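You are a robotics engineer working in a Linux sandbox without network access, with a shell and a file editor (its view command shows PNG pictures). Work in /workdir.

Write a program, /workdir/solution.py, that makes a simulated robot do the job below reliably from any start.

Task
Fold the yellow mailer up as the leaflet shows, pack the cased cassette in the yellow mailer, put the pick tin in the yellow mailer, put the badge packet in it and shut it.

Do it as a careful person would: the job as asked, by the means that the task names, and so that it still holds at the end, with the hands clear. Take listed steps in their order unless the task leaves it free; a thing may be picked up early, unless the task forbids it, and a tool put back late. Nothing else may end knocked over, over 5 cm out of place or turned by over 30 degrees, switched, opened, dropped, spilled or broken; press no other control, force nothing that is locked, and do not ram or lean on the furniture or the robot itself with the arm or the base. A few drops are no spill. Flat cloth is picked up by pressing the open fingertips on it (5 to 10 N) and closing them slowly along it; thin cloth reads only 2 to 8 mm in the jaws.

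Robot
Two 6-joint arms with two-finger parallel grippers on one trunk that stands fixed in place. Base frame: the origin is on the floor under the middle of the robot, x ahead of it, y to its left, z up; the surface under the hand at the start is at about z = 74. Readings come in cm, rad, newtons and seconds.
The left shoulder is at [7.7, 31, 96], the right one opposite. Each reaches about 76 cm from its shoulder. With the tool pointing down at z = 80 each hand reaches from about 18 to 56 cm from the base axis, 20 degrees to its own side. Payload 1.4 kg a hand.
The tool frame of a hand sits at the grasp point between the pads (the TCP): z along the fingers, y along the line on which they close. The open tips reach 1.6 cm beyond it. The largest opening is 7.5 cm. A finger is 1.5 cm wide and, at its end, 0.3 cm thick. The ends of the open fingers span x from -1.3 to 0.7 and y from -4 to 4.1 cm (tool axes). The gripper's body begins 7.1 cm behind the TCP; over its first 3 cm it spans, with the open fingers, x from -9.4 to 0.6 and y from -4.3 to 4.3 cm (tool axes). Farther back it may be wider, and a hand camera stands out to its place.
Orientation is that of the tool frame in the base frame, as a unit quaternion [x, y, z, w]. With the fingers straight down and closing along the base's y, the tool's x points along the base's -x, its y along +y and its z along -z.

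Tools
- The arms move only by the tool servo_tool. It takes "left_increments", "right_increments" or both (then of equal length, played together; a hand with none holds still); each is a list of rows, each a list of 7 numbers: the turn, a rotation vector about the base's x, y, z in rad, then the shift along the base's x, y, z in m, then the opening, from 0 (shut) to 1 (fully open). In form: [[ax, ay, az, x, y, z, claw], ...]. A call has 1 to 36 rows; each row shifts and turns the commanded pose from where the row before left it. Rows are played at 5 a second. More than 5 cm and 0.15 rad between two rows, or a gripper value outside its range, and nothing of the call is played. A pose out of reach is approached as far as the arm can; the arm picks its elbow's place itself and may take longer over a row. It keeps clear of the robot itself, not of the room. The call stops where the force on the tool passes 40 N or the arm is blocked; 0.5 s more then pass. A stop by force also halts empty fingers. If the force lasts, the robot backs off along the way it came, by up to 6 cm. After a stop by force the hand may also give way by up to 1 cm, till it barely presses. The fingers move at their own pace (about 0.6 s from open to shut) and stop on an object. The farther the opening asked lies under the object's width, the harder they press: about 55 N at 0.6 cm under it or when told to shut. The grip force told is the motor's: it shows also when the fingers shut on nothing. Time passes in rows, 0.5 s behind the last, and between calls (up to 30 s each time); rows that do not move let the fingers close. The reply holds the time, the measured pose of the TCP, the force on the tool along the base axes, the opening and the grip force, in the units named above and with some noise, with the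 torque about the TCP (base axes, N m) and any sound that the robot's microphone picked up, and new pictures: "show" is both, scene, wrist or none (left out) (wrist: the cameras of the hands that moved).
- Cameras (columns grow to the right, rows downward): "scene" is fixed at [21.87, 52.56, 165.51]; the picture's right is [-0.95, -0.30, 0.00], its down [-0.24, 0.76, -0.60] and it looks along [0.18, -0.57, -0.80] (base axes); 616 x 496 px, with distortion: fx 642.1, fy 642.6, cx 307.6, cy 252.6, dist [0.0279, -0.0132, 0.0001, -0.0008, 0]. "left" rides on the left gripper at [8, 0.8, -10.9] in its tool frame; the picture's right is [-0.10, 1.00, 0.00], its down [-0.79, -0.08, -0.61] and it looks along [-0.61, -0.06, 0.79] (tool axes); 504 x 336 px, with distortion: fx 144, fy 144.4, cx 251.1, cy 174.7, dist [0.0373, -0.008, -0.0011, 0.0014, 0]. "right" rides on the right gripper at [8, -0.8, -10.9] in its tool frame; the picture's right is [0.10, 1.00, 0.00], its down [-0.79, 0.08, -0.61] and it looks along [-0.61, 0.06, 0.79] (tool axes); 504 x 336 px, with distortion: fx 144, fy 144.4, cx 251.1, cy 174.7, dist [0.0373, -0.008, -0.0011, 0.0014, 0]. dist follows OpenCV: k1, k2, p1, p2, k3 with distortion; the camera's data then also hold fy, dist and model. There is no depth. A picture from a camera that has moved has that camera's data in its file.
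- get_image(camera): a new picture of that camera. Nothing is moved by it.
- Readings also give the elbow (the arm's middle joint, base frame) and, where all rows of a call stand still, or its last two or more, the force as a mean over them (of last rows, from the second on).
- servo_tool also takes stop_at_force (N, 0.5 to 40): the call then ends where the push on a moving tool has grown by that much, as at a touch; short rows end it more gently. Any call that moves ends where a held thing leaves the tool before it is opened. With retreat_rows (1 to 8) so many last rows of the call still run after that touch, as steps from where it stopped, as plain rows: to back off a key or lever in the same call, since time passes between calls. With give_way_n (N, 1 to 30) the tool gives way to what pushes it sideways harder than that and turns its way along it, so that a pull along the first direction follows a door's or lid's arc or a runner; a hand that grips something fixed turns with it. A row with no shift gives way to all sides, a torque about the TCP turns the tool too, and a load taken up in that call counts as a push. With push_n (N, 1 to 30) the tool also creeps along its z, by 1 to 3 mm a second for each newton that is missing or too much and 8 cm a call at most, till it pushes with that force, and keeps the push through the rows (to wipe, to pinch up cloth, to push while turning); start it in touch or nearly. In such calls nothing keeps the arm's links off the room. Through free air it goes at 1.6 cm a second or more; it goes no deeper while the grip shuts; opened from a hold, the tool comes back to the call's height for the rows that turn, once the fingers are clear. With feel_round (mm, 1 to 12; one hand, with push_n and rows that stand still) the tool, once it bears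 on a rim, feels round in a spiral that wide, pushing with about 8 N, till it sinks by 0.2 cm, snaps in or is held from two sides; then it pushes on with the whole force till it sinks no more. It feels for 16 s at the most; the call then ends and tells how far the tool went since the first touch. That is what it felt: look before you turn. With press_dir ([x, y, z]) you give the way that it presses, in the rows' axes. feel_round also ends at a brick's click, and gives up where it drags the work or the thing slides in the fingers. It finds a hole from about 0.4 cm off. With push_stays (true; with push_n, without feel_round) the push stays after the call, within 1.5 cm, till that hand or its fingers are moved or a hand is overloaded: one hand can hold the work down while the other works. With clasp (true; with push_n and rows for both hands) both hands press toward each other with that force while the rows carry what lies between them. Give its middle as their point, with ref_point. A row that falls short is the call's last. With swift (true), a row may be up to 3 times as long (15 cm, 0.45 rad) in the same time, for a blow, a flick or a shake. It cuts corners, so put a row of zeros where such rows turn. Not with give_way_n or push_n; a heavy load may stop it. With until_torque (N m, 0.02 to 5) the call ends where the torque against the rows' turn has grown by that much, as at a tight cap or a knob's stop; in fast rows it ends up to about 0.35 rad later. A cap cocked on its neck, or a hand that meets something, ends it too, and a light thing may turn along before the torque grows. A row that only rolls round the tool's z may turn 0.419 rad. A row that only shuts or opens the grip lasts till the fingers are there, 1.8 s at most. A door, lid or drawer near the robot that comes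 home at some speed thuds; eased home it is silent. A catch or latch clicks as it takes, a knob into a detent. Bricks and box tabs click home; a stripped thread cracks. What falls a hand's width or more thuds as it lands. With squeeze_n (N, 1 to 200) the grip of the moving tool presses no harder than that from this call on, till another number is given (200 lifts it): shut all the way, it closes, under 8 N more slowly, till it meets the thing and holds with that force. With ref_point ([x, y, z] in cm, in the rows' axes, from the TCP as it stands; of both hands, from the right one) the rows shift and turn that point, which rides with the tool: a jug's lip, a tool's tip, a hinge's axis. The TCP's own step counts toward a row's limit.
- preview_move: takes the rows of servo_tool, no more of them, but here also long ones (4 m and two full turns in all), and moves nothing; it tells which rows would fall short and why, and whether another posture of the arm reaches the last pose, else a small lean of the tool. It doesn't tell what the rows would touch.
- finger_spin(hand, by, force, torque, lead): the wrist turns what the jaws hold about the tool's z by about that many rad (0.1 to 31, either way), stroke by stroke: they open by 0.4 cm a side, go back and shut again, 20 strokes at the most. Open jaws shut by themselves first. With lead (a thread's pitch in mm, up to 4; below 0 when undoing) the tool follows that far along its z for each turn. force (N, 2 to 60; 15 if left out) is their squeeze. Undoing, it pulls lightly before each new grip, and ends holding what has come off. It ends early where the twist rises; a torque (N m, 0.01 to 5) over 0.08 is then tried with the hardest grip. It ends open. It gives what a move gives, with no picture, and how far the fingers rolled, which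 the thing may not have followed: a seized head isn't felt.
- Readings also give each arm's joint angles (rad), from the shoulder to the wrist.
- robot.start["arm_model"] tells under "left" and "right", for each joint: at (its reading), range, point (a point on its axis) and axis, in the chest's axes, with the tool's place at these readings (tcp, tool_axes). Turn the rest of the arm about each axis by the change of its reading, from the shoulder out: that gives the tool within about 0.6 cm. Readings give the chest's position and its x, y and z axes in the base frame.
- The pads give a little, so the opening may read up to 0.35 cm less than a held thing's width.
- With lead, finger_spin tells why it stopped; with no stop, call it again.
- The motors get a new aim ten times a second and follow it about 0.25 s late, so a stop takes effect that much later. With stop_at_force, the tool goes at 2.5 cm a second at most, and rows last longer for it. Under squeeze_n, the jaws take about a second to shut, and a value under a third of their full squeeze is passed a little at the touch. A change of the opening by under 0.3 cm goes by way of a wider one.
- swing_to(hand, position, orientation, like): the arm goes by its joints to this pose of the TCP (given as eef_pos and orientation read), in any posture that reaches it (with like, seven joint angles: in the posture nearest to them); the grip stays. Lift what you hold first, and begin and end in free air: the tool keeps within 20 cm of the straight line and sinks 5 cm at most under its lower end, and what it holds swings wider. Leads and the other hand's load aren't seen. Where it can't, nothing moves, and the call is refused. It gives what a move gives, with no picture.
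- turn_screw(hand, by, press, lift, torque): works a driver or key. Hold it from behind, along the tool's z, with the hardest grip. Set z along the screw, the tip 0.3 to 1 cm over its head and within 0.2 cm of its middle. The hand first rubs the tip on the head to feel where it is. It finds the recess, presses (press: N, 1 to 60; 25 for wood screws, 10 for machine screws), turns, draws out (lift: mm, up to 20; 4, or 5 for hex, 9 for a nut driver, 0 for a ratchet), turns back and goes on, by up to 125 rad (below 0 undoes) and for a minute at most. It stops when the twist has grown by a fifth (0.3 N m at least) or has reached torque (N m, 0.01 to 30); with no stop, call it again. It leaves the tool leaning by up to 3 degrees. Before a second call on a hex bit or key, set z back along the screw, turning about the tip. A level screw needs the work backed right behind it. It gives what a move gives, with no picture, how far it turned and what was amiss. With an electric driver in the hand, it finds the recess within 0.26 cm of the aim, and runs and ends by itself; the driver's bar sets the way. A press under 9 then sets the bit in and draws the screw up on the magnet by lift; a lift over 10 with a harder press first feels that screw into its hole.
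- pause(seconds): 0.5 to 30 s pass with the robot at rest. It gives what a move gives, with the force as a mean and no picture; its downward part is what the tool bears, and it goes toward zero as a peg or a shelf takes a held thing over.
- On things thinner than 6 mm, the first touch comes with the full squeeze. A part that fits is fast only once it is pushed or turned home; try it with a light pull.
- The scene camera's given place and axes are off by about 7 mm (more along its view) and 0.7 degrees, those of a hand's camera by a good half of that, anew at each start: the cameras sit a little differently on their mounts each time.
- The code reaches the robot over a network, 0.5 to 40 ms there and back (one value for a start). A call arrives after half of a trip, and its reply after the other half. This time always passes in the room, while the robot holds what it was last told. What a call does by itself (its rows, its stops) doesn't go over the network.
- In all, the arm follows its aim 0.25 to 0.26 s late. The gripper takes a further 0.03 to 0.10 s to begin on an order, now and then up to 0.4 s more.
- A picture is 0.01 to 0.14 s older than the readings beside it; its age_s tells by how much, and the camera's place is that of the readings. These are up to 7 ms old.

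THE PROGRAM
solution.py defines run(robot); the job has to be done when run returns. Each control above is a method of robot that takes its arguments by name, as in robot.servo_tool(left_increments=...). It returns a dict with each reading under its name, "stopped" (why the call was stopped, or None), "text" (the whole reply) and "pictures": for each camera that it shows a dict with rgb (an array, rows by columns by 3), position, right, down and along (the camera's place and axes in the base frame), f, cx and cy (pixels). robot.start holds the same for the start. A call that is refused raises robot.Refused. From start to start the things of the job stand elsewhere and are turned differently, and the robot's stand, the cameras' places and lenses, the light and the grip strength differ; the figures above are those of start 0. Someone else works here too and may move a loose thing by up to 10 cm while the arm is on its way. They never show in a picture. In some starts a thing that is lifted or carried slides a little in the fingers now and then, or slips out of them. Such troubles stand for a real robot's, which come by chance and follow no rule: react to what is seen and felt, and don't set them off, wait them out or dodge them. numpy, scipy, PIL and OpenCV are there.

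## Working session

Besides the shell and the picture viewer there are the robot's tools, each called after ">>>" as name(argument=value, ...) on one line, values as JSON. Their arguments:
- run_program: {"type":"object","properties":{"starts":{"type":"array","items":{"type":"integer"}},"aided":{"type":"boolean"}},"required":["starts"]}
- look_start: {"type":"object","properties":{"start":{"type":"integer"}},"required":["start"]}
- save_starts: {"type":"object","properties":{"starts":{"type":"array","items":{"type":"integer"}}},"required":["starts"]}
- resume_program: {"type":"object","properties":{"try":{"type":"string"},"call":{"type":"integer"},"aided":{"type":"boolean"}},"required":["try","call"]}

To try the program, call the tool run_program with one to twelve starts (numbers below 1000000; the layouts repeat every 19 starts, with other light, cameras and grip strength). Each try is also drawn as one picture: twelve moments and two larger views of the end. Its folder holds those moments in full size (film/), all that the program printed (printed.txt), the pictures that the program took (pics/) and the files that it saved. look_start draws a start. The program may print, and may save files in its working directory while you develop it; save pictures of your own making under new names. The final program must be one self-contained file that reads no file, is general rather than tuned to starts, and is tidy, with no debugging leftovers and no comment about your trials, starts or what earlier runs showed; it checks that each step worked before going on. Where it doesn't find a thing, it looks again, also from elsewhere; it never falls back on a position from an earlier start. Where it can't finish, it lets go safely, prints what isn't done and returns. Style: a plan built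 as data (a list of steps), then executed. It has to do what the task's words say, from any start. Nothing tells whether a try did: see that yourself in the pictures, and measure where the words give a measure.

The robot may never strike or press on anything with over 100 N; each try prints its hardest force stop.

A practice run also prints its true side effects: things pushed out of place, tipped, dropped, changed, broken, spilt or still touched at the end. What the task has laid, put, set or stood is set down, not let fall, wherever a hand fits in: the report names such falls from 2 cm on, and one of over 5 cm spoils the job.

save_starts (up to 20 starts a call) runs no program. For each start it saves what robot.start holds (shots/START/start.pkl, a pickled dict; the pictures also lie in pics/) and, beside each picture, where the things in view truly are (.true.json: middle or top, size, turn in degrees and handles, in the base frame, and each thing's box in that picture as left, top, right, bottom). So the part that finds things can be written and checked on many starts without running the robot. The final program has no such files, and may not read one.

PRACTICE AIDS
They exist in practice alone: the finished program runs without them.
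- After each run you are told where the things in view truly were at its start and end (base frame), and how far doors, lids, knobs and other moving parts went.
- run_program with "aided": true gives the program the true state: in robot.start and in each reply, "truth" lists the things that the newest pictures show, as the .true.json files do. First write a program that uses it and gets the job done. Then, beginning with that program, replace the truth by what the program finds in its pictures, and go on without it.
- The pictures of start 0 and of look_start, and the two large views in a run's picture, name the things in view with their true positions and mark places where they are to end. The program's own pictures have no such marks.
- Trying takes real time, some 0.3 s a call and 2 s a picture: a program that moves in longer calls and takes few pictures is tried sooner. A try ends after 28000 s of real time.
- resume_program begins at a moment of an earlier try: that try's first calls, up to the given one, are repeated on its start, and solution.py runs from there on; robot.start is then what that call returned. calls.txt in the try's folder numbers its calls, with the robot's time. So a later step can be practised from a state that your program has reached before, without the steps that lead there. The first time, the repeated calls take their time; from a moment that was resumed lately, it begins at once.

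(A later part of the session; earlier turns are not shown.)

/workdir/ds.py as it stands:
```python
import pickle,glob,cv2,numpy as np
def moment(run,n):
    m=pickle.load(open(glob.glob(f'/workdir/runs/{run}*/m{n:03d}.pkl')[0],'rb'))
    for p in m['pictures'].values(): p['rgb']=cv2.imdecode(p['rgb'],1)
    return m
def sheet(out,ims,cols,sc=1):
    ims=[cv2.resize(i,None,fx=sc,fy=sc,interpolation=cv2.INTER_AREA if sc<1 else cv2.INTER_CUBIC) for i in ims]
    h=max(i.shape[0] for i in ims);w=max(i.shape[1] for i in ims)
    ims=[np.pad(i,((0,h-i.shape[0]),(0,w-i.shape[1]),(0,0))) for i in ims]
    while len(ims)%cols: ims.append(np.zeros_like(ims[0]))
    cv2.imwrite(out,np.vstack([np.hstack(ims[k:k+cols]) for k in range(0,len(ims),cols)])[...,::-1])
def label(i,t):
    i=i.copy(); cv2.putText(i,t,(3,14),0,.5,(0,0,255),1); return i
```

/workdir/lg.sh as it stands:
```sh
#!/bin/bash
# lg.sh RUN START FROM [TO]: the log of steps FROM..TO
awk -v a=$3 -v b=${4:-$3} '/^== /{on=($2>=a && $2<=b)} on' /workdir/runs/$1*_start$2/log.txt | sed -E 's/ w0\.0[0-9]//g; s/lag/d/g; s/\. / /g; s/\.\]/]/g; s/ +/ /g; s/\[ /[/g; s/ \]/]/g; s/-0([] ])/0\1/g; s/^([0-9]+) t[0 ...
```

>>> run_program(starts=[26,32,39,41], aided=true)

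```text
start 26: the program ran to its end; ended at 686 s after 549 calls; force stops 0; side effects: none; picture: runs/074_start26/film.png
truly, at the start (base frame, cm): yellow mailer middle [44.4, -14.5, 74.1], turned -124.0 degrees; cased cassette middle [45.0, -46.0, 77.4], turned -12.0 degrees; yellow mailer inside top [44.7, -14.7, 74.3], turned -124.0 degrees; pick tin middle [44.7, 19.3, 74.8], turned -133.0 degrees; badge packet middle [33.5, 5.5, 74.8], turned -17.0 degrees; yellow mailer right front ear middle [30.1, -18.9, 74.1], turned to -0.0 degrees (shut 90.0, open 0.0); yellow mailer front wall middle [36.5, -9.2, 74.1], turned to -0.0 degrees (shut 90.0, open 0.0); yellow mailer right outer wall middle [37.1, -25.3, 74.1], turned to -0.0 degrees (shut 90.0, open 0.0); yellow mailer right wall top middle [34.9, -28.6, 74.1], turned to 0.0 degrees (shut 90.0, open 0.0); yellow mailer left front ear middle [43.2, 0.4, 74.1], turned to -0.0 degrees (shut 90.0, open 0.0); yellow mailer right inner wall middle [32.7, -31.8, 74.1], turned to 0.0 degrees (shut 90.0, open 0.0); yellow mailer right back ear middle [45.6, -29.4, 74.1], turned to 0.0 degrees (shut 90.0, open 0.0); yellow mailer back wall middle [52.3, -19.9, 74.1], turned to -0.0 degrees (shut 90.0, open 0.0); yellow mailer left outer wall middle [51.7, -3.8, 74.1], turned to -0.0 degrees (shut 90.0, open 0.0); purple plug middle [38.4, 31.1, 74.6], turned 0.0 degrees; blue plug middle [35.4, 32.7, 74.6], turned 0.0 degrees
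truly, at the end (base frame, cm): yellow mailer middle [40.2, -3.7, 80.0], turned -116.0 degrees; yellow mailer inside top [40.4, -3.8, 79.6], turned -116.0 degrees; pick tin middle [33.1, 26.9, 74.8], turned 18.0 degrees; badge packet middle [49.4, 11.9, 76.5], turned 52.0 degrees; yellow mailer right front ear middle [39.2, -13.3, 84.0], turned to 89.5 degrees (shut 90.0, open 0.0); yellow mailer right outer wall middle [39.4, -13.7, 80.4], turned to 89.6 degrees (shut 90.0, open 0.0); yellow mailer front wall middle [42.8, -5.0, 86.6], turned to 84.4 degrees (shut 90.0, open 0.0); purple plug middle [38.4, 31.1, 74.6], turned 0.0 degrees; blue plug middle [35.4, 32.7, 74.6], turned 0.0 degrees; yellow mailer right lid wing middle [47.7, -19.6, 74.2], turned to 1.0 degrees (shut 90.0, open 0.0); yellow mailer left outer wall middle [47.6, 3.1, 80.4], turned to 89.6 degrees (shut 90.0, open 0.0); yellow mailer left inner wall middle [47.4, 2.4, 80.4], turned to 93.2 degrees (shut 90.0, open 0.0); yellow plug middle [32.4, 36.8, 74.6], turned 0.0 degrees; red plug middle [29.4, 37.1, 74.6], turned 0.0 degrees; yellow mailer lid middle [52.5, -9.8, 74.2], turned to 0.1 degrees (shut 90.0, open 0.0); yellow mailer tuck flap middle [60.6, -13.7, 74.2], turned to -0.3 degrees (shut 90.0, open 0.0)
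truly, parts that move: yellow mailer right front ear turns from 90 (shut) to 0 (open) degrees: -0 at the start, -28.5 to 164.1 on the way, 89.5 at the end; yellow mailer front wall turns from 90 (shut) to 0 (open) degrees: -0 at the start, -0 to 147.4 on the way, 84.4 at the end; yellow mailer right outer wall turns from 90 (shut) to 0 (open) degrees: -0 at the start, -0.2 to 90.4 on the way, 89.6 at the end; yellow mailer right wall top turns from 90 (shut) to 0 (open) degrees: 0 at the start, 0 to 92.1 on the way, 80.3 at the end; yellow mailer left front ear turns from 90 (shut) to 0 (open) degrees: -0 at the start, -28.5 to 163.9 on the way, 89.5 at the end; yellow mailer right inner wall turns from 90 (shut) to 0 (open) degrees: 0 at the start, -0.3 to 120.2 on the way, 99.1 at the end; yellow mailer right back ear turns from 90 (shut) to 0 (open) degrees: 0 at the start, 0 to 172 on the way, 89.5 at the end; yellow mailer back wall turns from 90 (shut) to 0 (open) degrees: -0 at the start, -0 to 92.3 on the way, 83.7 at the end
Not yet done: make room for folding.
Not yet done: make room for folding.
Not yet done: make room for folding.
Trouble (make room for folding): the left fingers read 0.0 cm.
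Not yet done: square the blank up.
Trouble (square the blank up): the mailer does not look as expected.
Trouble while letting go: the mailer does not look as expected.
Not yet done: square the blank up.
Trouble (fold the left back ear): the finger does not get under the left back ear.
Not yet done: fold the left back ear.
Not yet done: pack the cased cassette.
Trouble (pack the cased cassette): there is no way to move the cased cassette.
Not yet done: pack the cased cassette.
Not yet done: pack the cased cassette.
Trouble (pack the cased cassette): there is no way to move the cased cassette.
Not yet done: pack the cased cassette.
Trouble (pack the cased cassette): the right hand cannot reach [54. -5. 86.].
Trouble while letting go: the mailer does not look as expected.
Not yet done: pack the cased cassette.
Trouble (pack the cased cassette): the mailer does not look as expected.
Trouble while letting go: the mailer does not look as expected.
Not yet done: pack the cased cassette.
FAILED at 16 pack the cased cassette t 686.0

start 32: the program ran to its end; ended at 555 s after 476 calls; force stops 0; side effects: none; picture: runs/074_start32/film.png
truly, at the start (base frame, cm): yellow mailer middle [28.2, 2.4, 74.1], turned -107.0 degrees; cased cassette middle [47.6, -38.7, 77.4], turned -3.0 degrees; yellow mailer inside top [28.6, 2.3, 74.3], turned -107.0 degrees; pick tin middle [50.4, 20.3, 74.8], turned -64.0 degrees; badge packet middle [21.9, 33.7, 74.8], turned 34.0 degrees; yellow mailer left inner wall middle [34.4, 22.4, 74.1], turned to 0.0 degrees (shut 90.0, open 0.0); yellow mailer left wall top middle [33.3, 18.6, 74.1], turned to 0.0 degrees (shut 90.0, open 0.0); yellow mailer left outer wall middle [32.1, 14.8, 74.1], turned to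 -0.0 degrees (shut 90.0, open 0.0); yellow mailer left back ear middle [40.7, 10.7, 74.1], turned to 0.0 degrees (shut 90.0, open 0.0); yellow mailer right outer wall middle [24.3, -10.0, 74.1], turned to -0.0 degrees (shut 90.0, open 0.0); yellow mailer right wall top middle [23.1, -13.8, 74.1], turned to 0.0 degrees (shut 90.0, open 0.0); yellow mailer left front ear middle [22.7, 16.3, 74.1], turned to -0.0 degrees (shut 90.0, open 0.0); purple plug middle [28.4, 41.1, 74.6], turned 0.0 degrees; yellow mailer right back ear middle [33.7, -11.5, 74.1], turned to 0.0 degrees (shut 90.0, open 0.0); yellow mailer right inner wall middle [22.0, -17.6, 74.1], turned to 0.0 degrees (shut 90.0, open 0.0); yellow mailer right front ear middle [15.7, -5.9, 74.1], turned to -0.0 degrees (shut 90.0, open 0.0)
truly, at the end (base frame, cm): yellow mailer middle [39.3, -2.8, 74.1], turned -91.0 degrees; cased cassette middle [42.8, -2.4, 77.7], turned 91.0 degrees; yellow mailer inside top [39.7, -2.8, 74.3], turned -91.0 degrees; pick tin middle [56.1, 19.7, 74.8], turned -120.0 degrees; badge packet middle [21.9, 33.7, 74.8], turned 34.0 degrees; yellow mailer right wall top middle [39.2, -11.8, 81.5], turned to 89.0 degrees (shut 90.0, open 0.0); yellow mailer right lid wing middle [46.3, -13.8, 87.1], turned to 0.1 degrees (shut 90.0, open 0.0); yellow mailer left wall top middle [39.5, 6.2, 81.5], turned to 77.1 degrees (shut 90.0, open 0.0); yellow mailer left lid wing middle [46.7, 8.0, 87.1], turned to 0.0 degrees (shut 90.0, open 0.0); yellow mailer right front ear middle [35.5, -11.7, 77.9], turned to 89.5 degrees (shut 90.0, open 0.0); yellow mailer left front ear middle [35.9, 6.3, 77.9], turned to 89.5 degrees (shut 90.0, open 0.0); yellow mailer right outer wall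 middle [39.2, -12.1, 77.8], turned to 89.6 degrees (shut 90.0, open 0.0); yellow mailer right inner wall middle [39.2, -11.4, 77.9], turned to 90.4 degrees (shut 90.0, open 0.0); yellow mailer left outer wall middle [39.5, 6.6, 77.8], turned to 89.7 degrees (shut 90.0, open 0.0); yellow mailer left inner wall middle [39.5, 5.9, 78.0], turned to 102.2 degrees (shut 90.0, open 0.0); yellow mailer right back ear middle [42.7, -11.9, 77.9], turned to 89.5 degrees (shut 90.0, open 0.0)
truly, parts that move: yellow mailer left inner wall turns from 90 (shut) to 0 (open) degrees: 0 at the start, 0 to 120.6 on the way, 102.2 at the end; yellow mailer left wall top turns from 90 (shut) to 0 (open) degrees: 0 at the start, -0.1 to 80.3 on the way, 77.1 at the end; yellow mailer left outer wall turns from 90 (shut) to 0 (open) degrees: -0 at the start, -0.4 to 90.4 on the way, 89.7 at the end; yellow mailer left back ear turns from 90 (shut) to 0 (open) degrees: 0 at the start, 0 to 172 on the way, 89.5 at the end; yellow mailer right outer wall turns from 90 (shut) to 0 (open) degrees: -0 at the start, -0 to 90.4 on the way, 89.6 at the end; yellow mailer right wall top turns from 90 (shut) to 0 (open) degrees: 0 at the start, -0.1 to 90 on the way, 89 at the end; yellow mailer left front ear turns from 90 (shut) to 0 (open) degrees: -0 at the start, -22.6 to 162.9 on the way, 89.5 at the end; yellow mailer right back ear turns from 90 (shut) to 0 (open) degrees: 0 at the start, 0 to 172 on the way, 89.5 at the end
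Not yet done: pack the cased cassette.
Trouble (pack the cased cassette): the cased cassette is not to be seen.
Not yet done: pack the cased cassette.
Trouble (pack the cased cassette): the cased cassette is not to be seen.
Not yet done: pack the cased cassette.
Trouble (pack the cased cassette): the cased cassette is not to be seen.
Not yet done: pack the cased cassette.
Trouble (pack the cased cassette): the cased cassette is not to be seen.
Not yet done: pack the cased cassette.
Trouble (pack the cased cassette): the cased cassette is not to be seen.
Not yet done: pack the cased cassette.
FAILED at 16 pack the cased cassette t 554.6

start 39: the program ran to its end; ended at 304 s after 261 calls; force stops 0; side effects: mailer left side is still touched; mailer left inner is still touched; picture: runs/074_start39/film.png
truly, at the start (base frame, cm): yellow mailer middle [42.7, 8.6, 74.1], turned -105.0 degrees; cased cassette middle [43.9, -31.1, 77.4], turned 5.0 degrees; yellow mailer inside top [43.1, 8.5, 74.3], turned -105.0 degrees; pick tin middle [57.3, 37.4, 74.8], turned 33.0 degrees; badge packet middle [36.1, 37.6, 74.8], turned -1.0 degrees; yellow mailer right front ear middle [30.7, -0.3, 74.1], turned to -0.0 degrees (shut 90.0, open 0.0); yellow mailer left front ear middle [36.6, 22.3, 74.1], turned to -0.0 degrees (shut 90.0, open 0.0); yellow mailer left inner wall middle [48.0, 28.9, 74.1], turned to 0.0 degrees (shut 90.0, open 0.0); yellow mailer left wall top middle [47.0, 25.1, 74.1], turned to 0.0 degrees (shut 90.0, open 0.0); yellow mailer right outer wall middle [39.5, -3.9, 74.1], turned to -0.0 degrees (shut 90.0, open 0.0); yellow mailer right wall top middle [38.5, -7.8, 74.1], turned to 0.0 degrees (shut 90.0, open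 0.0); yellow mailer left outer wall middle [46.0, 21.2, 74.1], turned to -0.0 degrees (shut 90.0, open 0.0); yellow mailer front wall middle [33.5, 11.0, 74.1], turned to -0.0 degrees (shut 90.0, open 0.0); yellow mailer right inner wall middle [37.5, -11.6, 74.1], turned to 0.0 degrees (shut 90.0, open 0.0); purple plug middle [43.4, 46.1, 74.6], turned 0.0 degrees; blue plug middle [40.4, 47.7, 74.6], turned 0.0 degrees
truly, at the end (base frame, cm): yellow mailer middle [42.4, 1.3, 74.1], turned -90.0 degrees; cased cassette middle [52.0, -25.7, 77.4], turned -1.0 degrees; yellow mailer inside top [42.8, 1.3, 74.3], turned -90.0 degrees; pick tin middle [57.3, 37.4, 74.8], turned 33.0 degrees; badge packet middle [36.1, 37.6, 74.8], turned -1.0 degrees; yellow mailer left wall top middle [42.4, 18.3, 74.1], turned to -0.0 degrees (shut 90.0, open 0.0); yellow mailer left inner wall middle [42.3, 22.2, 74.1], turned to 0.1 degrees (shut 90.0, open 0.0); yellow mailer left outer wall middle [42.4, 14.3, 74.1], turned to -0.0 degrees (shut 90.0, open 0.0); yellow mailer left front ear middle [33.2, 12.9, 75.3], turned to 1.0 degrees (shut 90.0, open 0.0); yellow mailer right back ear middle [49.6, -7.6, 78.4], turned to 90.0 degrees (shut 90.0, open 0.0); yellow mailer left back ear middle [49.6, 10.8, 78.3], turned to 80.4 degrees (shut 90.0, open 0.0); yellow mailer right lid wing middle [58.9, -9.5, 81.9], turned to 0.0 degrees (shut 90.0, open 0.0); yellow mailer right outer wall middle [42.5, -11.7, 74.2], turned to 0.1 degrees (shut 90.0, open 0.0); yellow mailer back wall middle [51.3, 1.4, 76.3], turned to 36.6 degrees (shut 90.0, open 0.0); yellow mailer lid middle [58.8, 1.4, 81.9], turned to -0.2 degrees (shut 90.0, open 0.0); yellow mailer right wall top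 middle [42.5, -15.6, 74.2], turned to 0.1 degrees (shut 90.0, open 0.0)
truly, parts that move: yellow mailer right front ear turns from 90 (shut) to 0 (open) degrees: -0 at the start, -0 to -0 on the way, 0 at the end; yellow mailer left front ear turns from 90 (shut) to 0 (open) degrees: -0 at the start, -0 to 6.5 on the way, 1 at the end; yellow mailer left inner wall turns from 90 (shut) to 0 (open) degrees: 0 at the start, -0.1 to 0.7 on the way, 0.1 at the end; yellow mailer left wall top turns from 90 (shut) to 0 (open) degrees: 0 at the start, -0.5 to 0.9 on the way, -0 at the end; yellow mailer right outer wall turns from 90 (shut) to 0 (open) degrees: -0 at the start, -0.1 to 0.1 on the way, 0.1 at the end; yellow mailer right wall top turns from 90 (shut) to 0 (open) degrees: 0 at the start, 0 to 0.3 on the way, 0.1 at the end; yellow mailer left outer wall turns from 90 (shut) to 0 (open) degrees: -0 at the start, -0 to 5.1 on the way, -0 at the end; yellow mailer front wall turns from 90 (shut) to 0 (open) degrees: -0 at the start, -0 to 45.2 on the way, 18.7 at the end
Not yet done: bend the back wall further.
Not yet done: raise the back wall halfway.
Not yet done: raise the back wall halfway.
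Not yet done: raise the back wall halfway.
Not yet done: raise the back wall halfway.
FAILED at 9 raise the back wall halfway t 304.2

start 41: the program ran to its end; ended at 473 s after 364 calls; force stops 1, the hardest at 40 N; side effects: none; picture: runs/074_start41/film.png
truly, at the start (base frame, cm): yellow mailer middle [27.0, -15.1, 74.1], turned -89.0 degrees; cased cassette middle [37.2, -47.9, 77.4], turned -34.0 degrees; yellow mailer inside top [27.4, -15.1, 74.3], turned -89.0 degrees; pick tin middle [40.1, 9.1, 74.8], turned 110.0 degrees; badge packet middle [36.6, 20.7, 74.8], turned -138.0 degrees; yellow mailer left inner wall middle [26.7, 5.8, 74.1], turned to 0.0 degrees (shut 90.0, open 0.0); yellow mailer left wall top middle [26.8, 1.9, 74.1], turned to 0.0 degrees (shut 90.0, open 0.0); yellow mailer right outer wall middle [27.2, -28.1, 74.1], turned to -0.0 degrees (shut 90.0, open 0.0); yellow mailer right wall top middle [27.2, -32.1, 74.1], turned to 0.0 degrees (shut 90.0, open 0.0); yellow mailer left outer wall middle [26.8, -2.1, 74.1], turned to -0.0 degrees (shut 90.0, open 0.0); yellow mailer right inner wall middle [27.3, -36.0, 74.1], turned to 0.0 degrees (shut 90.0, open 0.0); yellow mailer right back ear middle [36.6, -26.6, 74.1], turned to 0.0 degrees (shut 90.0, open 0.0); yellow mailer right front ear middle [17.7, -26.9, 74.1], turned to -0.0 degrees (shut 90.0, open 0.0); yellow mailer left back ear middle [36.2, -3.3, 74.1], turned to 0.0 degrees (shut 90.0, open 0.0); yellow mailer left front ear middle [17.4, -3.6, 74.1], turned to -0.0 degrees (shut 90.0, open 0.0); yellow mailer back wall middle [36.6, -15.0, 74.1], turned to -0.0 degrees (shut 90.0, open 0.0)
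truly, at the end (base frame, cm): yellow mailer middle [26.4, 4.7, 74.2], turned -94.0 degrees; cased cassette middle [37.2, -47.9, 77.4], turned -34.0 degrees; yellow mailer inside top [26.8, 4.7, 74.3], turned -94.0 degrees; badge packet middle [50.3, 24.7, 74.8], turned 140.0 degrees; yellow mailer left lid wing middle [42.7, 14.4, 82.9], turned to -0.7 degrees (shut 90.0, open 0.0); yellow mailer left back ear middle [33.8, 13.6, 78.5], turned to 81.0 degrees (shut 90.0, open 0.0); yellow mailer left inner wall middle [27.5, 19.5, 79.3], turned to 70.0 degrees (shut 90.0, open 0.0); yellow mailer lid middle [41.9, 3.5, 82.9], turned to -0.7 degrees (shut 90.0, open 0.0); yellow mailer left front ear middle [23.6, 14.2, 77.8], turned to 84.4 degrees (shut 90.0, open 0.0); yellow mailer left outer wall middle [27.4, 17.6, 75.0], turned to 12.6 degrees (shut 90.0, open 0.0); yellow mailer back wall middle [34.9, 4.0, 76.6], turned to 42.6 degrees (shut 90.0, open 0.0); yellow mailer tuck flap middle [48.6, 3.0, 89.0], turned to -0.1 degrees (shut 90.0, open 0.0); yellow mailer front wall middle [20.3, 5.2, 77.8], turned to 87.1 degrees (shut 90.0, open 0.0); yellow mailer right inner wall middle [24.8, -16.2, 74.2], turned to 0.6 degrees (shut 90.0, open 0.0); yellow mailer right lid wing middle [41.0, -7.4, 82.9], turned to 0.0 degrees (shut 90.0, open 0.0); yellow mailer right back ear middle [32.4, -4.8, 78.5], turned to 89.7 degrees (shut 90.0, open 0.0)
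truly, parts that move: yellow mailer left inner wall turns from 90 (shut) to 0 (open) degrees: 0 at the start, 0 to 121.2 on the way, 70 at the end; yellow mailer left wall top turns from 90 (shut) to 0 (open) degrees: 0 at the start, -0.3 to 74.9 on the way, 41.3 at the end; yellow mailer right outer wall turns from 90 (shut) to 0 (open) degrees: -0 at the start, -0.1 to 8 on the way, -0 at the end; yellow mailer right wall top turns from 90 (shut) to 0 (open) degrees: 0 at the start, 0 to 1 on the way, 0.6 at the end; yellow mailer left outer wall turns from 90 (shut) to 0 (open) degrees: -0 at the start, -0.2 to 90.4 on the way, 12.6 at the end; yellow mailer right inner wall turns from 90 (shut) to 0 (open) degrees: 0 at the start, -0.2 to 0.6 on the way, 0.6 at the end; yellow mailer right back ear turns from 90 (shut) to 0 (open) degrees: 0 at the start, 0 to 172 on the way, 89.7 at the end; yellow mailer right front ear turns from 90 (shut) to 0 (open) degrees: -0 at the start, -17.3 to 163.7 on the way, 90.4 at the end
Trouble (fold the right front ear in): the right fingers read 0.0 cm.
Not yet done: fold the right front ear in.
Trouble (roll the left wall in): the tabs of the left wall do not click home.
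Not yet done: roll the left wall in.
Trouble (roll the left wall in): the arms fell short with the right hand.
Not yet done: roll the left wall in.
Trouble (roll the left wall in): the arms fell short with the right hand.
Not yet done: roll the left wall in.
Trouble (roll the left wall in): the arms fell short with the right hand.
Not yet done: roll the left wall in.
FAILED at 13 roll the left wall in t 473.0
```

```bash
cd /workdir; ./lg.sh 074 32 14 16 | cut -c1-200 | head -75
```

```text
== 14 roll the right wall in call 270 t 379
271 1576>1482 L[-8.7 2.5 4.2] d[-0.2 0 0.1] F[0 -1 2] w3.24
272 1576>1483 L[-8.8 2.5 4.2] d[-0.2 0 0.1] F[1 0 1] w0.85 g55
273 1520>1502 R[26.4 0.4 8.9] d[0.1 0.2 0.1] F[1 4 0] L[-9.3 2.6 4.2] d[-0.3 -0.1 0.1] F[1 0 0] w0.85 g55 M[36.7 -1 75.6 -87 9]
274 1520>1503 R[22.5 0.8 1.3] d[-0.6 -0.2 0.2] F[3 0 0]
275 1520>1504 R[19.7 0.8 4.7] d[-0.3 -0.3 0.5] F[2 2 -2] L[-9.2 2.5 4.2] d[0.2 0 0.1] F[-2 -1 1] w0.85 g55 | row=24 rwt=10 riw=9 M[36.8 -0.5 74.2 -86 0]
276 1520>1505 R[9.5 0.7 10.4] d[-0.2 -0.2 0.5] F[0 0 -4] | row=87 rwt=4 riw=4
 LOOK29 pics..108 ok 0.81/426 0.5s M[36.8 -0.5 73.9 -86.7] err[0 0 -0.7] row=89(87) lwt=90(79) liw=90(101)
280 1576>1521 R[8.9 1 8] d[-0.2 -0.4 -0.1] F[3 -2 -1] w6.20 | rwt=44 riw=13
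281 1576>1525 R[7.2 1.1 3.9] d[1.1 -0.6 -0.4] F[0 0 2] w5.60 | rwt=88 riw=49
282 1577>1565 L[-8.6 2.6 3.9] d[0.2 0 0.1] F[-1 0 1] w3.16
283 1577>1566 L[-9.4 0.6 11.1] d[0 0 0.2] F[2 4 -2] w3.16
284 1567>963 L[-21.7 -2 16.6] d[0 0.1 0.3] F[0 -1 0] w3.96 | bw=86
 LOOK30 pics..111 ok 0.78/517 0.3s M[37 -0.7 73.9 -86.5] err[0.2 -0.3 -0.5] riw=41(49) lwt=90(78) liw=90(101)
288 1579>1540 R[7.2 2 3.9] d[2.6 -1.4 -1.2] F[1 0 0] w1.58 g1 | rwt=69 riw=108 M[37.2 1.1 74.5 -83 2] STOP stopped in row 6 (right hand): the held thing left the tool; the c
289 1579>1540 R[7.2 2 3.9] d[2.7 -1.4 -1.2] F[0 -1 0] w1.58 L[-21.9 -2.2 16.7] d[0 0.1 0.3] F[0 0 -1] w3.96 STOP stopped in row 1 (right hand): the held thing left the tool; the c
290 1579>1540 R[8.3 1.6 3.5] d[1.6 -1 -0.8] F[0 -1 2] w1.67 g5 L[-21.9 -2.1 16.9] d[0 0.1 0.1] F[0 -1 0] w3.96 M[37 0.4 74.3 -84 1]
291 1579>1542 R[7.3 2 4.3] d[2.6 -1.4 -1.7] F[1 -1 9] w0.91 g55 | rwt=64 riw=115 M[37.4 1.1 74.8 -84 4]
292 1579>1543 R[8.2 1 3.3] d[0.7 -0.5 -0.3] F[-2 2 -1] w0.81 g51 | rwt=61 riw=119 M[36.7 0.4 74.5 -86 2]
293 1579>1545 R[8.5 0.7 3.1] d[0.3 -0.2 -0.1] F[-1 0 -1] w0.99 g5 | rwt=69 riw=110 M[36.5 -0.1 74.1 -86 0]
294 1579>1547 R[8.5 1.1 1.4] d[0.4 -0.8 -2.3] F[3 -7 19] w0.92 g2 | rwt=84 riw=97 !heard: click, click
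295 1579>1547 R[8.5 1.2 1.3] d[0.4 -1 -2.9] F[5 -8 26] w0.92 g2 | rwt=90 riw=90
296 1579>1550 R[9.1 0.3 2.1] d[-0.2 0.2 0.4] F[1 1 -4] w0.92 g2 M[35.8 -0.7 74.5 -86 2]
297 1579>1555 R[9 0.4 2.8] d[-0.1 0.1 0.2] F[0 1 -1] w2.55 M[35.9 -0.7 74.1 -86 0]
298 1580>1565 R[9 0.4 2.8] d[-0.1 0.1 0.2] F[0 1 -1] w3.27
299 1580>1566 R[9.7 -1.6 9.8] d[-0.1 0.1 0.4] F[0 1 -2] w3.27
300 1567>963 R[20.1 -4.8 16.8] d[-0.1 0.2 0.4] F[1 0 -1] w3.96
 LOOK31 pics..114 ok 0.82/936 0.4s M[36.1 -0.9 73.6 -85.8] err[0.2 -0.2 0.2] bw=83(85) lwt=90(78) liw=90(101)
== 15 set the box in the middle call 303 t 423
304 1593>1482 L[-8.7 2.6 3.7] d[-0.2 -0.1 -0.2] F[-1 -1 2] w3.24
305 1593>1483 L[-8.7 2.7 3.8] d[-0.2 -0.1 -0.3] F[1 -1 2] w0.85 g55
306 1600>1594 L[-6.4 6.6 3.9] d[0 0.3 0] F[-1 -2 1] w0.85 g55 M[39.2 -2.8 74.2 -90 0]
307 1601>1565 L[-8.9 2.4 3.6] d[0 0.2 0] F[0 0 1] w3.17
308 1601>1566 L[-9.6 0.8 10.5] d[-0.1 -0.2 0.1] F[2 3 -3] w3.17
309 1567>963 L[-20.8 -6 16.7] d[-0.2 0 0.3] F[-1 -1 0] w3.97
 LOOK32 pics..117 ok 0.81/998 0.3s M[39.6 -3 73.6 -90.3] err[0.4 -0.2 -0.3] lwt=90(77) liw=90(102)
== 16 pack the cased cassette call 312 t 434
313 1230>963 R[21.2 -5.7 17.1] d[-0.2 0.1 0.3] F[0 -2 -1] w3.96 L[-20.9 -5.9 17] d[-0.1 0 0.3] F[-1 -1 -2] w3.97
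 LOOK33 pics..120 ok 0.81/1002 0.3s M[39.6 -2.9 73.6 -90.3] err[0.4 -0.1 -0.3] lwt=90(77) liw=90(102)
 SEARCH cased cassette pics..122 0.83 [47.1 -39 77.5 -4.5] size[10.9 1.7 6.9] err[-0.5 -0.3 0 -1.5]
319 1243>1159 R[24.2 8.7 11.9] d[-0.2 -0.2 0] F[0 -1 0] w4.97
 FIT cased cassette pics..123 0.82 [47.8 -39 77.5 -1.6] size[10.9 1.7 6.9] err[0.2 -0.3 0 1.4]
321 1243>1168 R[36.2 8.4 11] d[-0.2 -0.1 -0.1] F[0 -5 2] w4.97
322 1243>1169 R[36.2 8.4 5.1] d[-0.2 0 -0.2] F[0 1 1] w4.97
323 1243>1170 R[36.1 8.3 4.8] d[-0.1 0.1 0.1] F[0 1 0] w1.65 g22
324 1243>1171 R[36.2 8.1 8.1] d[-0.1 0.2 0.8] F[0 1 -2] w1.65 g22 cassette[47.6 -38.6 80.7 0 90]
325 1247 R[13.9 -0.1 15.2] d[0 0 0.5] F[1 -2 -2] w1.65 g22 cassette[39.5 -16.6 87.8 91 85]
326 1249>1179 R[0.1 0.7 14.5] d[-0.1 0.2 0.2] F[7 -6 -3] w1.65 g22 cassette[40.2 -2.7 87.1 91 85]
327 1249>1181 R[-0.3 3 5.2] d[0.2 0.3 -0.5] F[1 -2 3] w1.65 g22 cassette[42.4 -2.3 77.8 91 85]
328 1249>1183 R[-0.2 3.2 5] d[0.1 0.1 -0.3] F[0 -1 0] w2.66
329 1249>1184 R[0 0.9 14.1] d[-0.1 0 0.6] F[1 0 -2] w2.66
331 1252>963 R[21.1 -5.7 17.4] d[-0.1 0.1 0] F[-2 3 1] w4.00
# Not yet done: pack the cased cassette.
332 1230>963 R[21.1 -5.7 17.4] d[0 0.1 0] F[0 0 0] w4.00 L[-20.8 -5.8 17] d[-0.1 -0.1 0.3] F[0 0 -1] w3.97
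 LOOK34 pics..127 ok 0.76/1002 0.4s M[39.7 -3 73.6 -91.4] err[0.4 -0.2 -0.4] lwt=90(77) liw=90(102)
 SEARCH cased cassette pics..129 0.50 [43.5 -1.4 77.5 82.2] size[10.9 1.7 6.9] err[0.7 1 -0.2 -8.8]
338 1232>994 R[21 -3.5 22.1] d[0 0.1 0.3] F[0 0 -2] w7.49
 SEARCH cased cassette pics..131 0.42 [43.6 -1.2 77.5 82.9] size[10.9 1.7 6.9] err[0.8 1.2 -0.2 -8.1]
341 1232>994 R[10.9 6.3 22.7] d[-0.1 0.1 -0.2] F[1 -2 -1] w7.49
 SEARCH cased cassette pics..133 0.00 None size[10.9 1.7 6.9]
344 1232>994 R[7.1 -9.5 22.4] d[0.1 -0.2 0] F[-1 1 0] w7.49
 SEARCH cased cassette pics..135 0.28 [47.1 -0.1 77.5 -10.7] size[10.9 1.7 6.9] err[4.3 2.3 -0.2 78.3]
347 1232>994 R[32.9 4.8 22.6] d[0 0.2 -0.1] F[0 -3 -1] w7.49
 SEARCH cased cassette pics..137 0.00 None size[10.9 1.7 6.9]
350 1232>994 R[35.3 -9 22.7] d[-0.1 0 -0.2] F[0 0 1] w7.49
 SEARCH cased cassette pics..139 0.35 [43.3 -0.6 77.5 79.2] size[10.9 1.7 6.9] err[0.5 1.8 -0.2 -11.8]
# Trouble (pack the cased cassette): the cased cassette is not to be seen.
353 1775>1764 R[35.3 -9 22.7] d[0 0 0] F[-1 1 0] w7.49
354 1775>1764 L[-20.8 -6.2 17.1] d[-0.1 0 0] F[0 -1 0] w4.98
355 1767>963 R[21.4 -5.5 17.5] d[-0.2 0.2 -0.1] F[2 -5 -2] w3.97 L[-20.9 -6.3 17.1] d[0 0 0.2] F[0 -1 -2] w3.96
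356 257>1873 R[21.2 -5.4 17.5] d[-0.1 0.2 0] F[0 -2 -1] w3.97
357 257>1873 L[-20.8 -6.3 17.2] d[-0.1 0 0.2] F[0 1 -1] w3.96
 LOOK35 pics..142 ok 0.76/1003 0.3s M[39.7 -2.9 73.6 -91.3] err[0.4 -0.1 -0.3] lwt=90(77) liw=90(102)
# Not yet done: pack the cased cassette.
361 1230>963 R[21.2 -5.4 17.5] d[-0.1 0.2 0] F[1 0 0] w3.97 L[-20.8 -6.2 17.2] d[-0.1 0 0.2] F[0 0 0] w3.96
```

```bash
cd /workdir && ./lg.sh 074 26 0 2 | cut -c1-200 | grep -vE "^[0-9]+ (1775|1767|257)" | head -120
```

```text
== 0 find the mailer and the things to pack call 0 t 0
4 976 R[12.9 0.1 15.3] d[-0.1 0.1 -0.3] F[0 -1 1] w7.51 L[-6.3 -14.2 14.9] d[-0.2 0.2 0.1] F[0 -1 0] w7.49 M[44.4 -14.5 74.1 -124 0] cassette[45 -46 77.4 -12 90] tin[44.7 19.3 74.8 -133 0] packet[33.5
8 976 R[14.6 6.2 14.2] d[-0.1 0.1 -0.2] F[0 -3 0] w7.51 L[-13 -13.6 14.2] d[0.1 0 -0.2] F[0 0 1] w7.49
12 976 R[18.7 -3.1 15] d[0.1 0.1 0] F[-1 1 1] w7.51 L[-5.4 -20.7 14.9] d[0 0.1 0.1] F[0 0 -1] w7.49
16 976 R[8.7 5.9 16.1] d[0.1 -0.1 -0.1] F[0 0 2] w7.51 L[-10.7 -8.2 16.1] d[0.1 -0.1 -0.1] F[-1 -4 -1] w7.49
20 976 R[26.5 10.2 22.2] d[0.1 -0.1 -0.2] F[1 -1 0] w7.51 L[-20.7 -24.1 21.5] d[0.4 0.2 0.5] F[1 1 0] w7.49
 LOOK0 pics..18 ok 0.59/2652 1.4s M[45.6 -14 74 -124.6] err[1.2 0.5 -0.6] 
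 SEARCH cased cassette pics..18 0.64 [45.9 -45.5 77.5 -11.5] size[10.9 1.7 6.9] err[0.9 0.5 0 0.5]
 SEARCH pick tin pics..18 0.54 [44.6 20.6 74.8 140.1] size[7.1 4.7 1.6] err[-0.1 1.3 0 -86.9]
 SEARCH badge packet pics..18 0.64 [33 7.4 74.8 169.4] size[7 5 1.6] err[-0.5 1.9 0 6.4]
== 1 make room for folding call 23 t 15
24 1219>1159 L[-27.9 -20.5 7.3] d[0.1 0 -0.1] F[1 -3 0] w7.49
 FIT pick tin pics..19 0.82 [44.1 20.6 74.8 -131.1] size[7.1 4.7 1.6] err[-0.6 1.3 0 1.9]
26 1219>1159 L[-27.5 -21 6.9] d[0 0.1 0.3] F[0 2 -2] w7.49
 FIT pick tin pics..20 0.85 [44.8 20.7 74.8 -131.1] size[7.1 4.7 1.6] err[0.1 1.4 0 1.9]
28 1219>1168 L[-27.8 -20.7 6.2] d[-0.2 0.3 0] F[1 -5 0] w7.49
29 1219>1169 L[-27.9 -20.3 0.5] d[-0.1 -0.1 -0.3] F[0 0 2] w7.49
30 1219>1170 L[-27.9 -20.4 0.2] d[-0.1 0 0] F[0 0 0] w4.66 g23
31 1219>1171 L[-27.9 -20.6 3.7] d[-0.1 0.2 0.5] F[0 1 -3] w4.66 g23 tin[44.3 19.6 78.3 -133 1]
32 1221>1179 L[-26.3 -34 3.9] d[0 -0.1 0.1] F[-1 4 0] w4.66 g24 tin[33 26.7 78.4 18 8]
33 1221>1181 L[-26.4 -33.8 0.5] d[0 -0.2 -0.5] F[0 0 5] w4.67 g23 tin[33.2 26.7 75.1 18 7]
34 1221>1183 L[-26.3 -33.9 0.1] d[-0.1 -0.1 -0.1] F[0 0 1] w5.68 tin[33.1 26.9 74.8 18 0]
35 1221>1184 L[-26.3 -34 3.8] d[0 0 0.2] F[0 1 -2] w5.68
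36 1222>963 L[-18.7 -27.2 16.5] d[-0.2 -0.1 0.3] F[-1 5 0] w3.97
 SEARCH pick tin pics..22 0.85 [31.9 28.3 74.8 18.6] size[7.1 4.7 1.6] err[-1.2 1.4 0 0.6]
39 1219>1159 L[-10.6 -22.5 7.1] d[0.2 -0.1 0] F[0 -2 2] w7.49
 FIT badge packet pics..23 0.88 [33.1 7.2 74.8 165.1] size[7 5 1.6] err[-0.4 1.7 0 2.1]
41 1219>1168 L[-10.4 -22.2 6.1] d[0.1 -0.1 0] F[0 5 -1] w7.49
42 1219>1169 L[-10.4 -22.2 0.4] d[0 -0.1 -0.2] F[1 0 1] w7.49
43 1219>1170 L[-10.4 -22.2 0.2] d[0 -0.1 -0.1] F[0 -1 2] w4.90 g25
44 1219>1171 L[-10.4 -22.4 3.5] d[0.1 0 0.6] F[-1 0 -2] w4.90 g24 packet[33.6 6 78 -16 1]
45 1221>1179 L[-35.5 -9.5 4.5] d[-0.3 -0.2 -0.1] F[4 -7 0] w4.90 g24 packet[58.2 21 80 97 7]
46 1221>1181 L[-35.7 -9.6 0.6] d[-0.1 -0.1 -0.3] F[0 0 1] w4.90 g25 packet[57.6 21.3 75.5 98 6]
47 1221>1183 L[-35.8 -9.6 0.6] d[-0.1 -0.1 -0.3] F[0 -1 0] w5.85 packet[57.6 21.3 74.8 98 0]
48 1221>1184 L[-35.6 -9.8 3.6] d[-0.2 0.1 0.7] F[0 1 -1] w5.85
49 1222>963 L[-18.8 -26.7 16.9] d[-0.1 -0.6 -0.1] F[1 4 1] w3.97
 SEARCH badge packet pics..25 0.66 [55.2 22.6 74.8 0] size[7 5 1.6] err[-2.4 1.3 0 82]
# Not yet done: make room for folding.
52 1219>1159 L[-35.5 -12.7 7.7] d[-0.1 -0.2 -0.2] F[0 1 1] w7.50
 FIT badge packet pics..26 0.59 [57.3 22.8 74.8 5.7] size[7 5 1.6] err[-0.3 1.5 0 87.7]
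54 1219>1159 L[-36.6 -11 7.9] d[-0.3 -0.3 -0.4] F[0 -1 1] w7.50
 FIT badge packet pics..27 0.83 [56.6 21.9 74.8 100.3] size[7 5 1.6] err[-1 0.6 0 2.3]
56 1219>1159 L[-35.8 -11.4 6.8] d[0 0 0.5] F[-1 1 -1] w7.50
 FIT badge packet pics..28 0.87 [57.3 21.4 74.8 97.4] size[7 5 1.6] err[-0.3 0.1 0 -0.6]
58 1219>1168 L[-36 -10.5 6.6] d[0.2 0 -0.3] F[5 -11 0] w7.50
59 1219>1169 L[-35.8 -10.4 0.7] d[0 -0.1 -0.4] F[3 -7 2] w7.50
60 1219>1170 L[-35.6 -10.4 0.4] d[-0.1 0 -0.1] F[-1 1 1] w4.86 g24 packet[57 21.3 74.8 96 0]
61 1219>1171 L[-35.6 -10.6 3.6] d[-0.2 0.1 0.7] F[4 -7 -1] w4.86 g25 packet[56.8 21.3 78 96 1]
62 1221>1179 L[-36.9 -10.3 4.6] d[-0.2 -0.2 -0.3] F[5 -10 0] w4.86 g24 packet[57.7 22 79 98 0]
63 1221>1181 L[-36.9 -10.2 0.5] d[-0.2 -0.3 -0.2] F[-3 6 0] w4.86 g24 packet[57.8 22.1 74.9 98 0]
64 1221>1183 L[-36.9 -10.3 0.3] d[-0.2 -0.2 0] F[1 -2 0] w5.85
65 1221>1184 L[-36.7 -10.6 3.8] d[-0.3 0 0.5] F[3 -4 -1] w5.85
66 1222>963 L[-18.8 -27 16.8] d[0 -0.2 0] F[-2 5 0] w3.99
 SEARCH badge packet pics..30 0.65 [55.3 23.3 74.8 1.4] size[7 5 1.6] err[-2.5 1.2 0 83.4]
# Not yet done: make room for folding.
69 1219>1159 L[-36.3 -13.1 8] d[0.1 0 -0.6] F[1 -2 -1] w7.47
 FIT badge packet pics..31 0.79 [56.6 22.8 74.8 100.3] size[7 5 1.6] err[-1.2 0.7 0 2.3]
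71 1219>1159 L[-36.4 -11.8 7.2] d[-0.1 -0.2 0.1] F[-2 1 1] w7.47
 FIT badge packet pics..32 0.86 [57.4 22 74.8 101.7] size[7 5 1.6] err[-0.4 -0.1 0 3.7]
73 1219>1168 L[-36.5 -10.9 6.7] d[0.2 0.1 -0.4] F[-1 0 1] w7.47
74 1219>1169 L[-36.4 -10.7 0.6] d[0.1 -0.1 -0.3] F[-1 1 1] w7.47
75 1219>1170 L[-36.4 -10.5 0.6] d[0.1 -0.3 -0.3] F[-1 1 2] w4.85 g24
76 1219>1171 L[-36.1 -11 3.7] d[-0.2 0.1 0.7] F[-1 1 -1] w4.85 g24 packet[56.8 21.9 77.8 100 1]
77 1221>1179 L[-37 -10 4.9] d[-0.1 -0.6 -0.6] F[0 2 1] w4.85 g24 packet[58.1 21.9 79.1 98 0]
78 1221>1181 L[-37 -10.2 0.7] d[-0.1 -0.4 -0.3] F[1 0 1] w4.85 g24 packet[57.9 22.1 74.8 98 0]
79 1221>1183 L[-37 -10.2 0.6] d[-0.1 -0.4 -0.3] F[1 1 0] w5.84
80 1221>1184 L[-36.8 -10.5 3.8] d[-0.2 -0.1 0.5] F[0 0 -1] w5.84
81 1222>963 L[-18.8 -26.9 16.7] d[-0.1 -0.3 0.2] F[1 1 0] w3.95
 SEARCH badge packet pics..34 0.63 [55.4 23.1 74.8 5.7] size[7 5 1.6] err[-2.3 1.1 0 87.7]
# Not yet done: make room for folding.
84 1219>1159 L[-36.1 -12.7 8.2] d[0 -0.4 -0.7] F[5 -10 0] w7.50
 FIT badge packet pics..35 0.59 [57.3 23.5 74.8 9.3] size[7 5 1.6] err[-0.4 1.5 0 -88.7]
86 1219>1168 L[-37.5 -11.2 7.3] d[-0.1 -0.5 -0.8] F[-2 7 1] w7.50
87 1219>1169 L[-37.4 -11.2 1.3] d[-0.2 -0.4 -0.8] F[0 0 1] w7.50 packet[53.1 15.9 74.8 96 0]
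88 1219>1170 L[-37.4 -11.5 0.9] d[-0.2 -0.2 -0.4] F[2 -2 1]
# Trouble (make room for folding): the left fingers read 0.0 cm.
 LOOK1 pics..38 ok 0.60/474 0.3s M[45.4 -14.1 74 -124.5] err[1 0.4 -0.5] 
== 2 square the blank up call 97 t 138
 LOOK2 pics..41 ok 0.60/475 0.3s M[45.4 -14.1 74 -124.5] err[1 0.4 -0.5] 
101 1088 R[11.9 -0.1 12.1] d[0.1 0.1 -0.1] F[3 -3 -1] L[-10.1 -5.2 11.7] d[0.1 0.2 0.3] F[1 9 1]
 LOOK3 pics..44 ok 0.61/447 0.3s M[45.4 -14 74 -124.5] err[1 0.5 -0.5] 
105 1090 R[11.9 0.2 2.2] d[0.1 -0.1 -0.2] F[0 -1 1] L[-10 -4.6 2.4] d[-0.1 -0.3 -0.4] F[0 -7 1]
106 1091 R[11.9 0.2 0.4] d[0.1 -0.1 -1.6] F[-1 3 9] L[-10 -4.8 0.1] d[0 -0.2 -1.3] F[0 0 4]
107 1092>943 R[11.8 0.1 0.5] d[0 -0.6 -1.7] F[-1 4 9] L[-10.2 -4.8 0.1] d[0.2 -1.7 -1.3] F[1 10 3]
108 1092>943 R[11.7 -0.1 0.5] d[-0.1 -1.3 -1.7] F[-1 5 8] L[-10 -6.9 -0.1] d[0.3 -2.4 -1.1] F[0 5 0]
109 1092>943 R[11.2 -0.8 0.5] d[0 -1.8 -1.7] F[1 5 10] L[-9.8 -9.1 -0.2] d[0.3 -2.6 -1.1] F[-1 5 0] M[43.2 -13.1 74.1 -119 0]
110 1092>943 R[10.7 -1.6 0.5] d[0.2 -2.1 -1.7] F[1 5 12] L[-9.4 -11.3 -0.2] d[0 -2.4 -1] F[0 5 0] M[42.1 -11.9 74.1 -115 0]
111 1092>943 R[10.4 -2.3 0.5] d[0.3 -2.4 -1.7] F[1 7 12] L[-9.4 -12.8 -0.2] d[0 -2.5 -1.1] F[0 7 0] M[41.3 -11.1 74.1 -113 0]
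112 1092>943 R[10 -3.1 0.5] d[0.5 -2.4 -1.7] F[0 8 11] L[-9.3 -14.6 -0.3] d[0 -2.4 -1] F[0 5 0] M[40.3 -10.1 74.1 -110 0] packet[52.7 15.9 74.8 90 0]
113 1092>943 R[9.7 -3.9 0.4] d[0.6 -2.4 -1.7] F[2 4 11] L[-9.2 -16.1 -0.3] d[0.1 -2.3 -1] F[-1 3 2] M[39.4 -9.3 74.1 -108 0] packet[52.5 16.5 74.8 82 0]
114 1092>952 R[9.8 -3.6 0.4] d[0.1 -0.4 -1.7] F[1 -1 9] L[-9.1 -16.1 -0.3] d[0 -0.1 -1.1] F[-1 -7 6]
115 1094>963 R[15.9 -1.9 17] d[0.5 0.1 0] F[-3 4 1] w3.99 L[-22.8 -17.3 16.9] d[0.2 -0.3 -0.1] F[0 -5 -3] w4.02
 LOOK4 pics..47 ok 0.56/506 0.3s M[40.5 -8.9 74 -108.2] err[1.2 0.4 -0.2] 
# Not yet done: square the blank up.
 LOOK5 pics..50 ok 0.56/506 0.3s M[40.5 -8.9 74 -108.2] err[1.2 0.4 -0.2] 
122 1088 R[12.2 0 12] d[-0.2 0 0] F[2 -3 1] L[-16.3 -0.2 11.7] d[0.3 0.2 0.3] F[1 6 0]
 LOOK6 pics..53 ok 0.58/403 0.3s M[40.2 -8.7 74.1 -108] err[0.9 0.6 0] 
126 1090 R[12.1 0.1 2.3] d[-0.1 -0.1 -0.3] F[0 1 2] L[-16.1 -0.3 2] d[0.1 0.3 0] F[-1 -2 1]
127 1091 R[12.1 0.1 0.4] d[-0.1 -0.1 -1.6] F[3 -2 10] L[-16.1 0.2 0.3] d[0 -0.1 -1.5] F[-1 -5 4]
128 1092>943 R[12 0.1 0.4] d[-0.4 -0.5 -1.6] F[3 1 10] L[-16.1 0.1 0.3] d[-0.3 -1.8 -1.5] F[0 6 5]
129 1092>943 R[11.7 -0.2 0.4] d[-1 -1 -1.6] F[3 3 10] L[-16.5 -1.4 0.2] d[-0.6 -3.4 -1.4] F[2 9 2] M[38.9 -8.9 74.1 -106 0]
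130 1092>943 R[11 -0.7 0.4] d[-1.2 -1.3 -1.7] F[3 6 10] L[-17.1 -4.7 0.1] d[-0.6 -3.5 -1.3] F[0 6 4] M[37.9 -8 74.1 -103 0] packet[52.5 17 74.8 76 0]
131 1092>943 R[10.3 -1.3 0.4] d[-1.4 -1.4 -1.7] F[3 3 11] L[-17.5 -7 0] d[-0.5 -3.4 -1.3] F[0 3 3] M[36.9 -7 74.1 -100 0]
132 1092>943 R[9.7 -1.8 0.4] d[-1.6 -1.6 -1.8] F[6 3 10] L[-17.8 -8.6 0] d[-0.4 -3.9 -1.3] F[0 8 5] M[36.3 -6.3 74.2 -98 0]
133 1092>943 R[8.9 -2.6 0.4] d[-1.6 -1.5 -1.7] F[5 2 11] L[-18.2 -10.7 0] d[-0.3 -3.9 -1.3] F[-1 5 6] M[35.3 -5.4 74.1 -96 0]
134 1092>943 R[8.3 -3.2 0.4] d[-1.8 -1.4 -1.8] F[6 2 12] L[-18.3 -12.4 -0.1] d[-0.2 -4.2 -1.3] F[-1 7 5] M[34.5 -4.7 74.1 -93 0]
135 1092>952 R[8.6 -2.9 0.4] d[-0.5 -0.2 -1.7] F[3 -4 11] L[-18.2 -12.2 0.1] d[0 -0.7 -1.4] F[-2 -5 9]
136 1094>963 R[19.8 -0.9 16.8] d[0 0.2 0.1] F[-1 1 -1] w3.97 L[-21.6 -4.2 17] d[-0.4 -0.3 0] F[2 4 1] w3.98
 LOOK7 pics..56 FAILED 0.16/401 0.6s M[36.5 -5.3 74 -95.1] err[2 -0.6 -2.1] 
# Trouble (square the blank up): the mailer does not look as expected.
 LOOK8 pics..59 FAILED 0.18/404 0.6s M[36.5 -5.3 74 -95.1] err[2 -0.6 -2.1] 
# Trouble while letting go: the mailer does not look as expected.
# Not yet done: square the blank up.
 LOOK9 pics..62 ok 0.55/372 0.6s M[35.6 -4.2 74 -93.5] err[1.1 0.5 -0.5] 
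```

```bash
cd /workdir && python3 rl.py 074 26 2 7
```

```text
2 True 0.60 [ 45.4 -14.1  74. ] -124 ([44.4, -14.5, 74.1], -124.0, 0) 
7 False 0.16 [36.5 -5.3 74. ] -95 ([34.5, -4.7, 74.2], -93.0, 0) 
```

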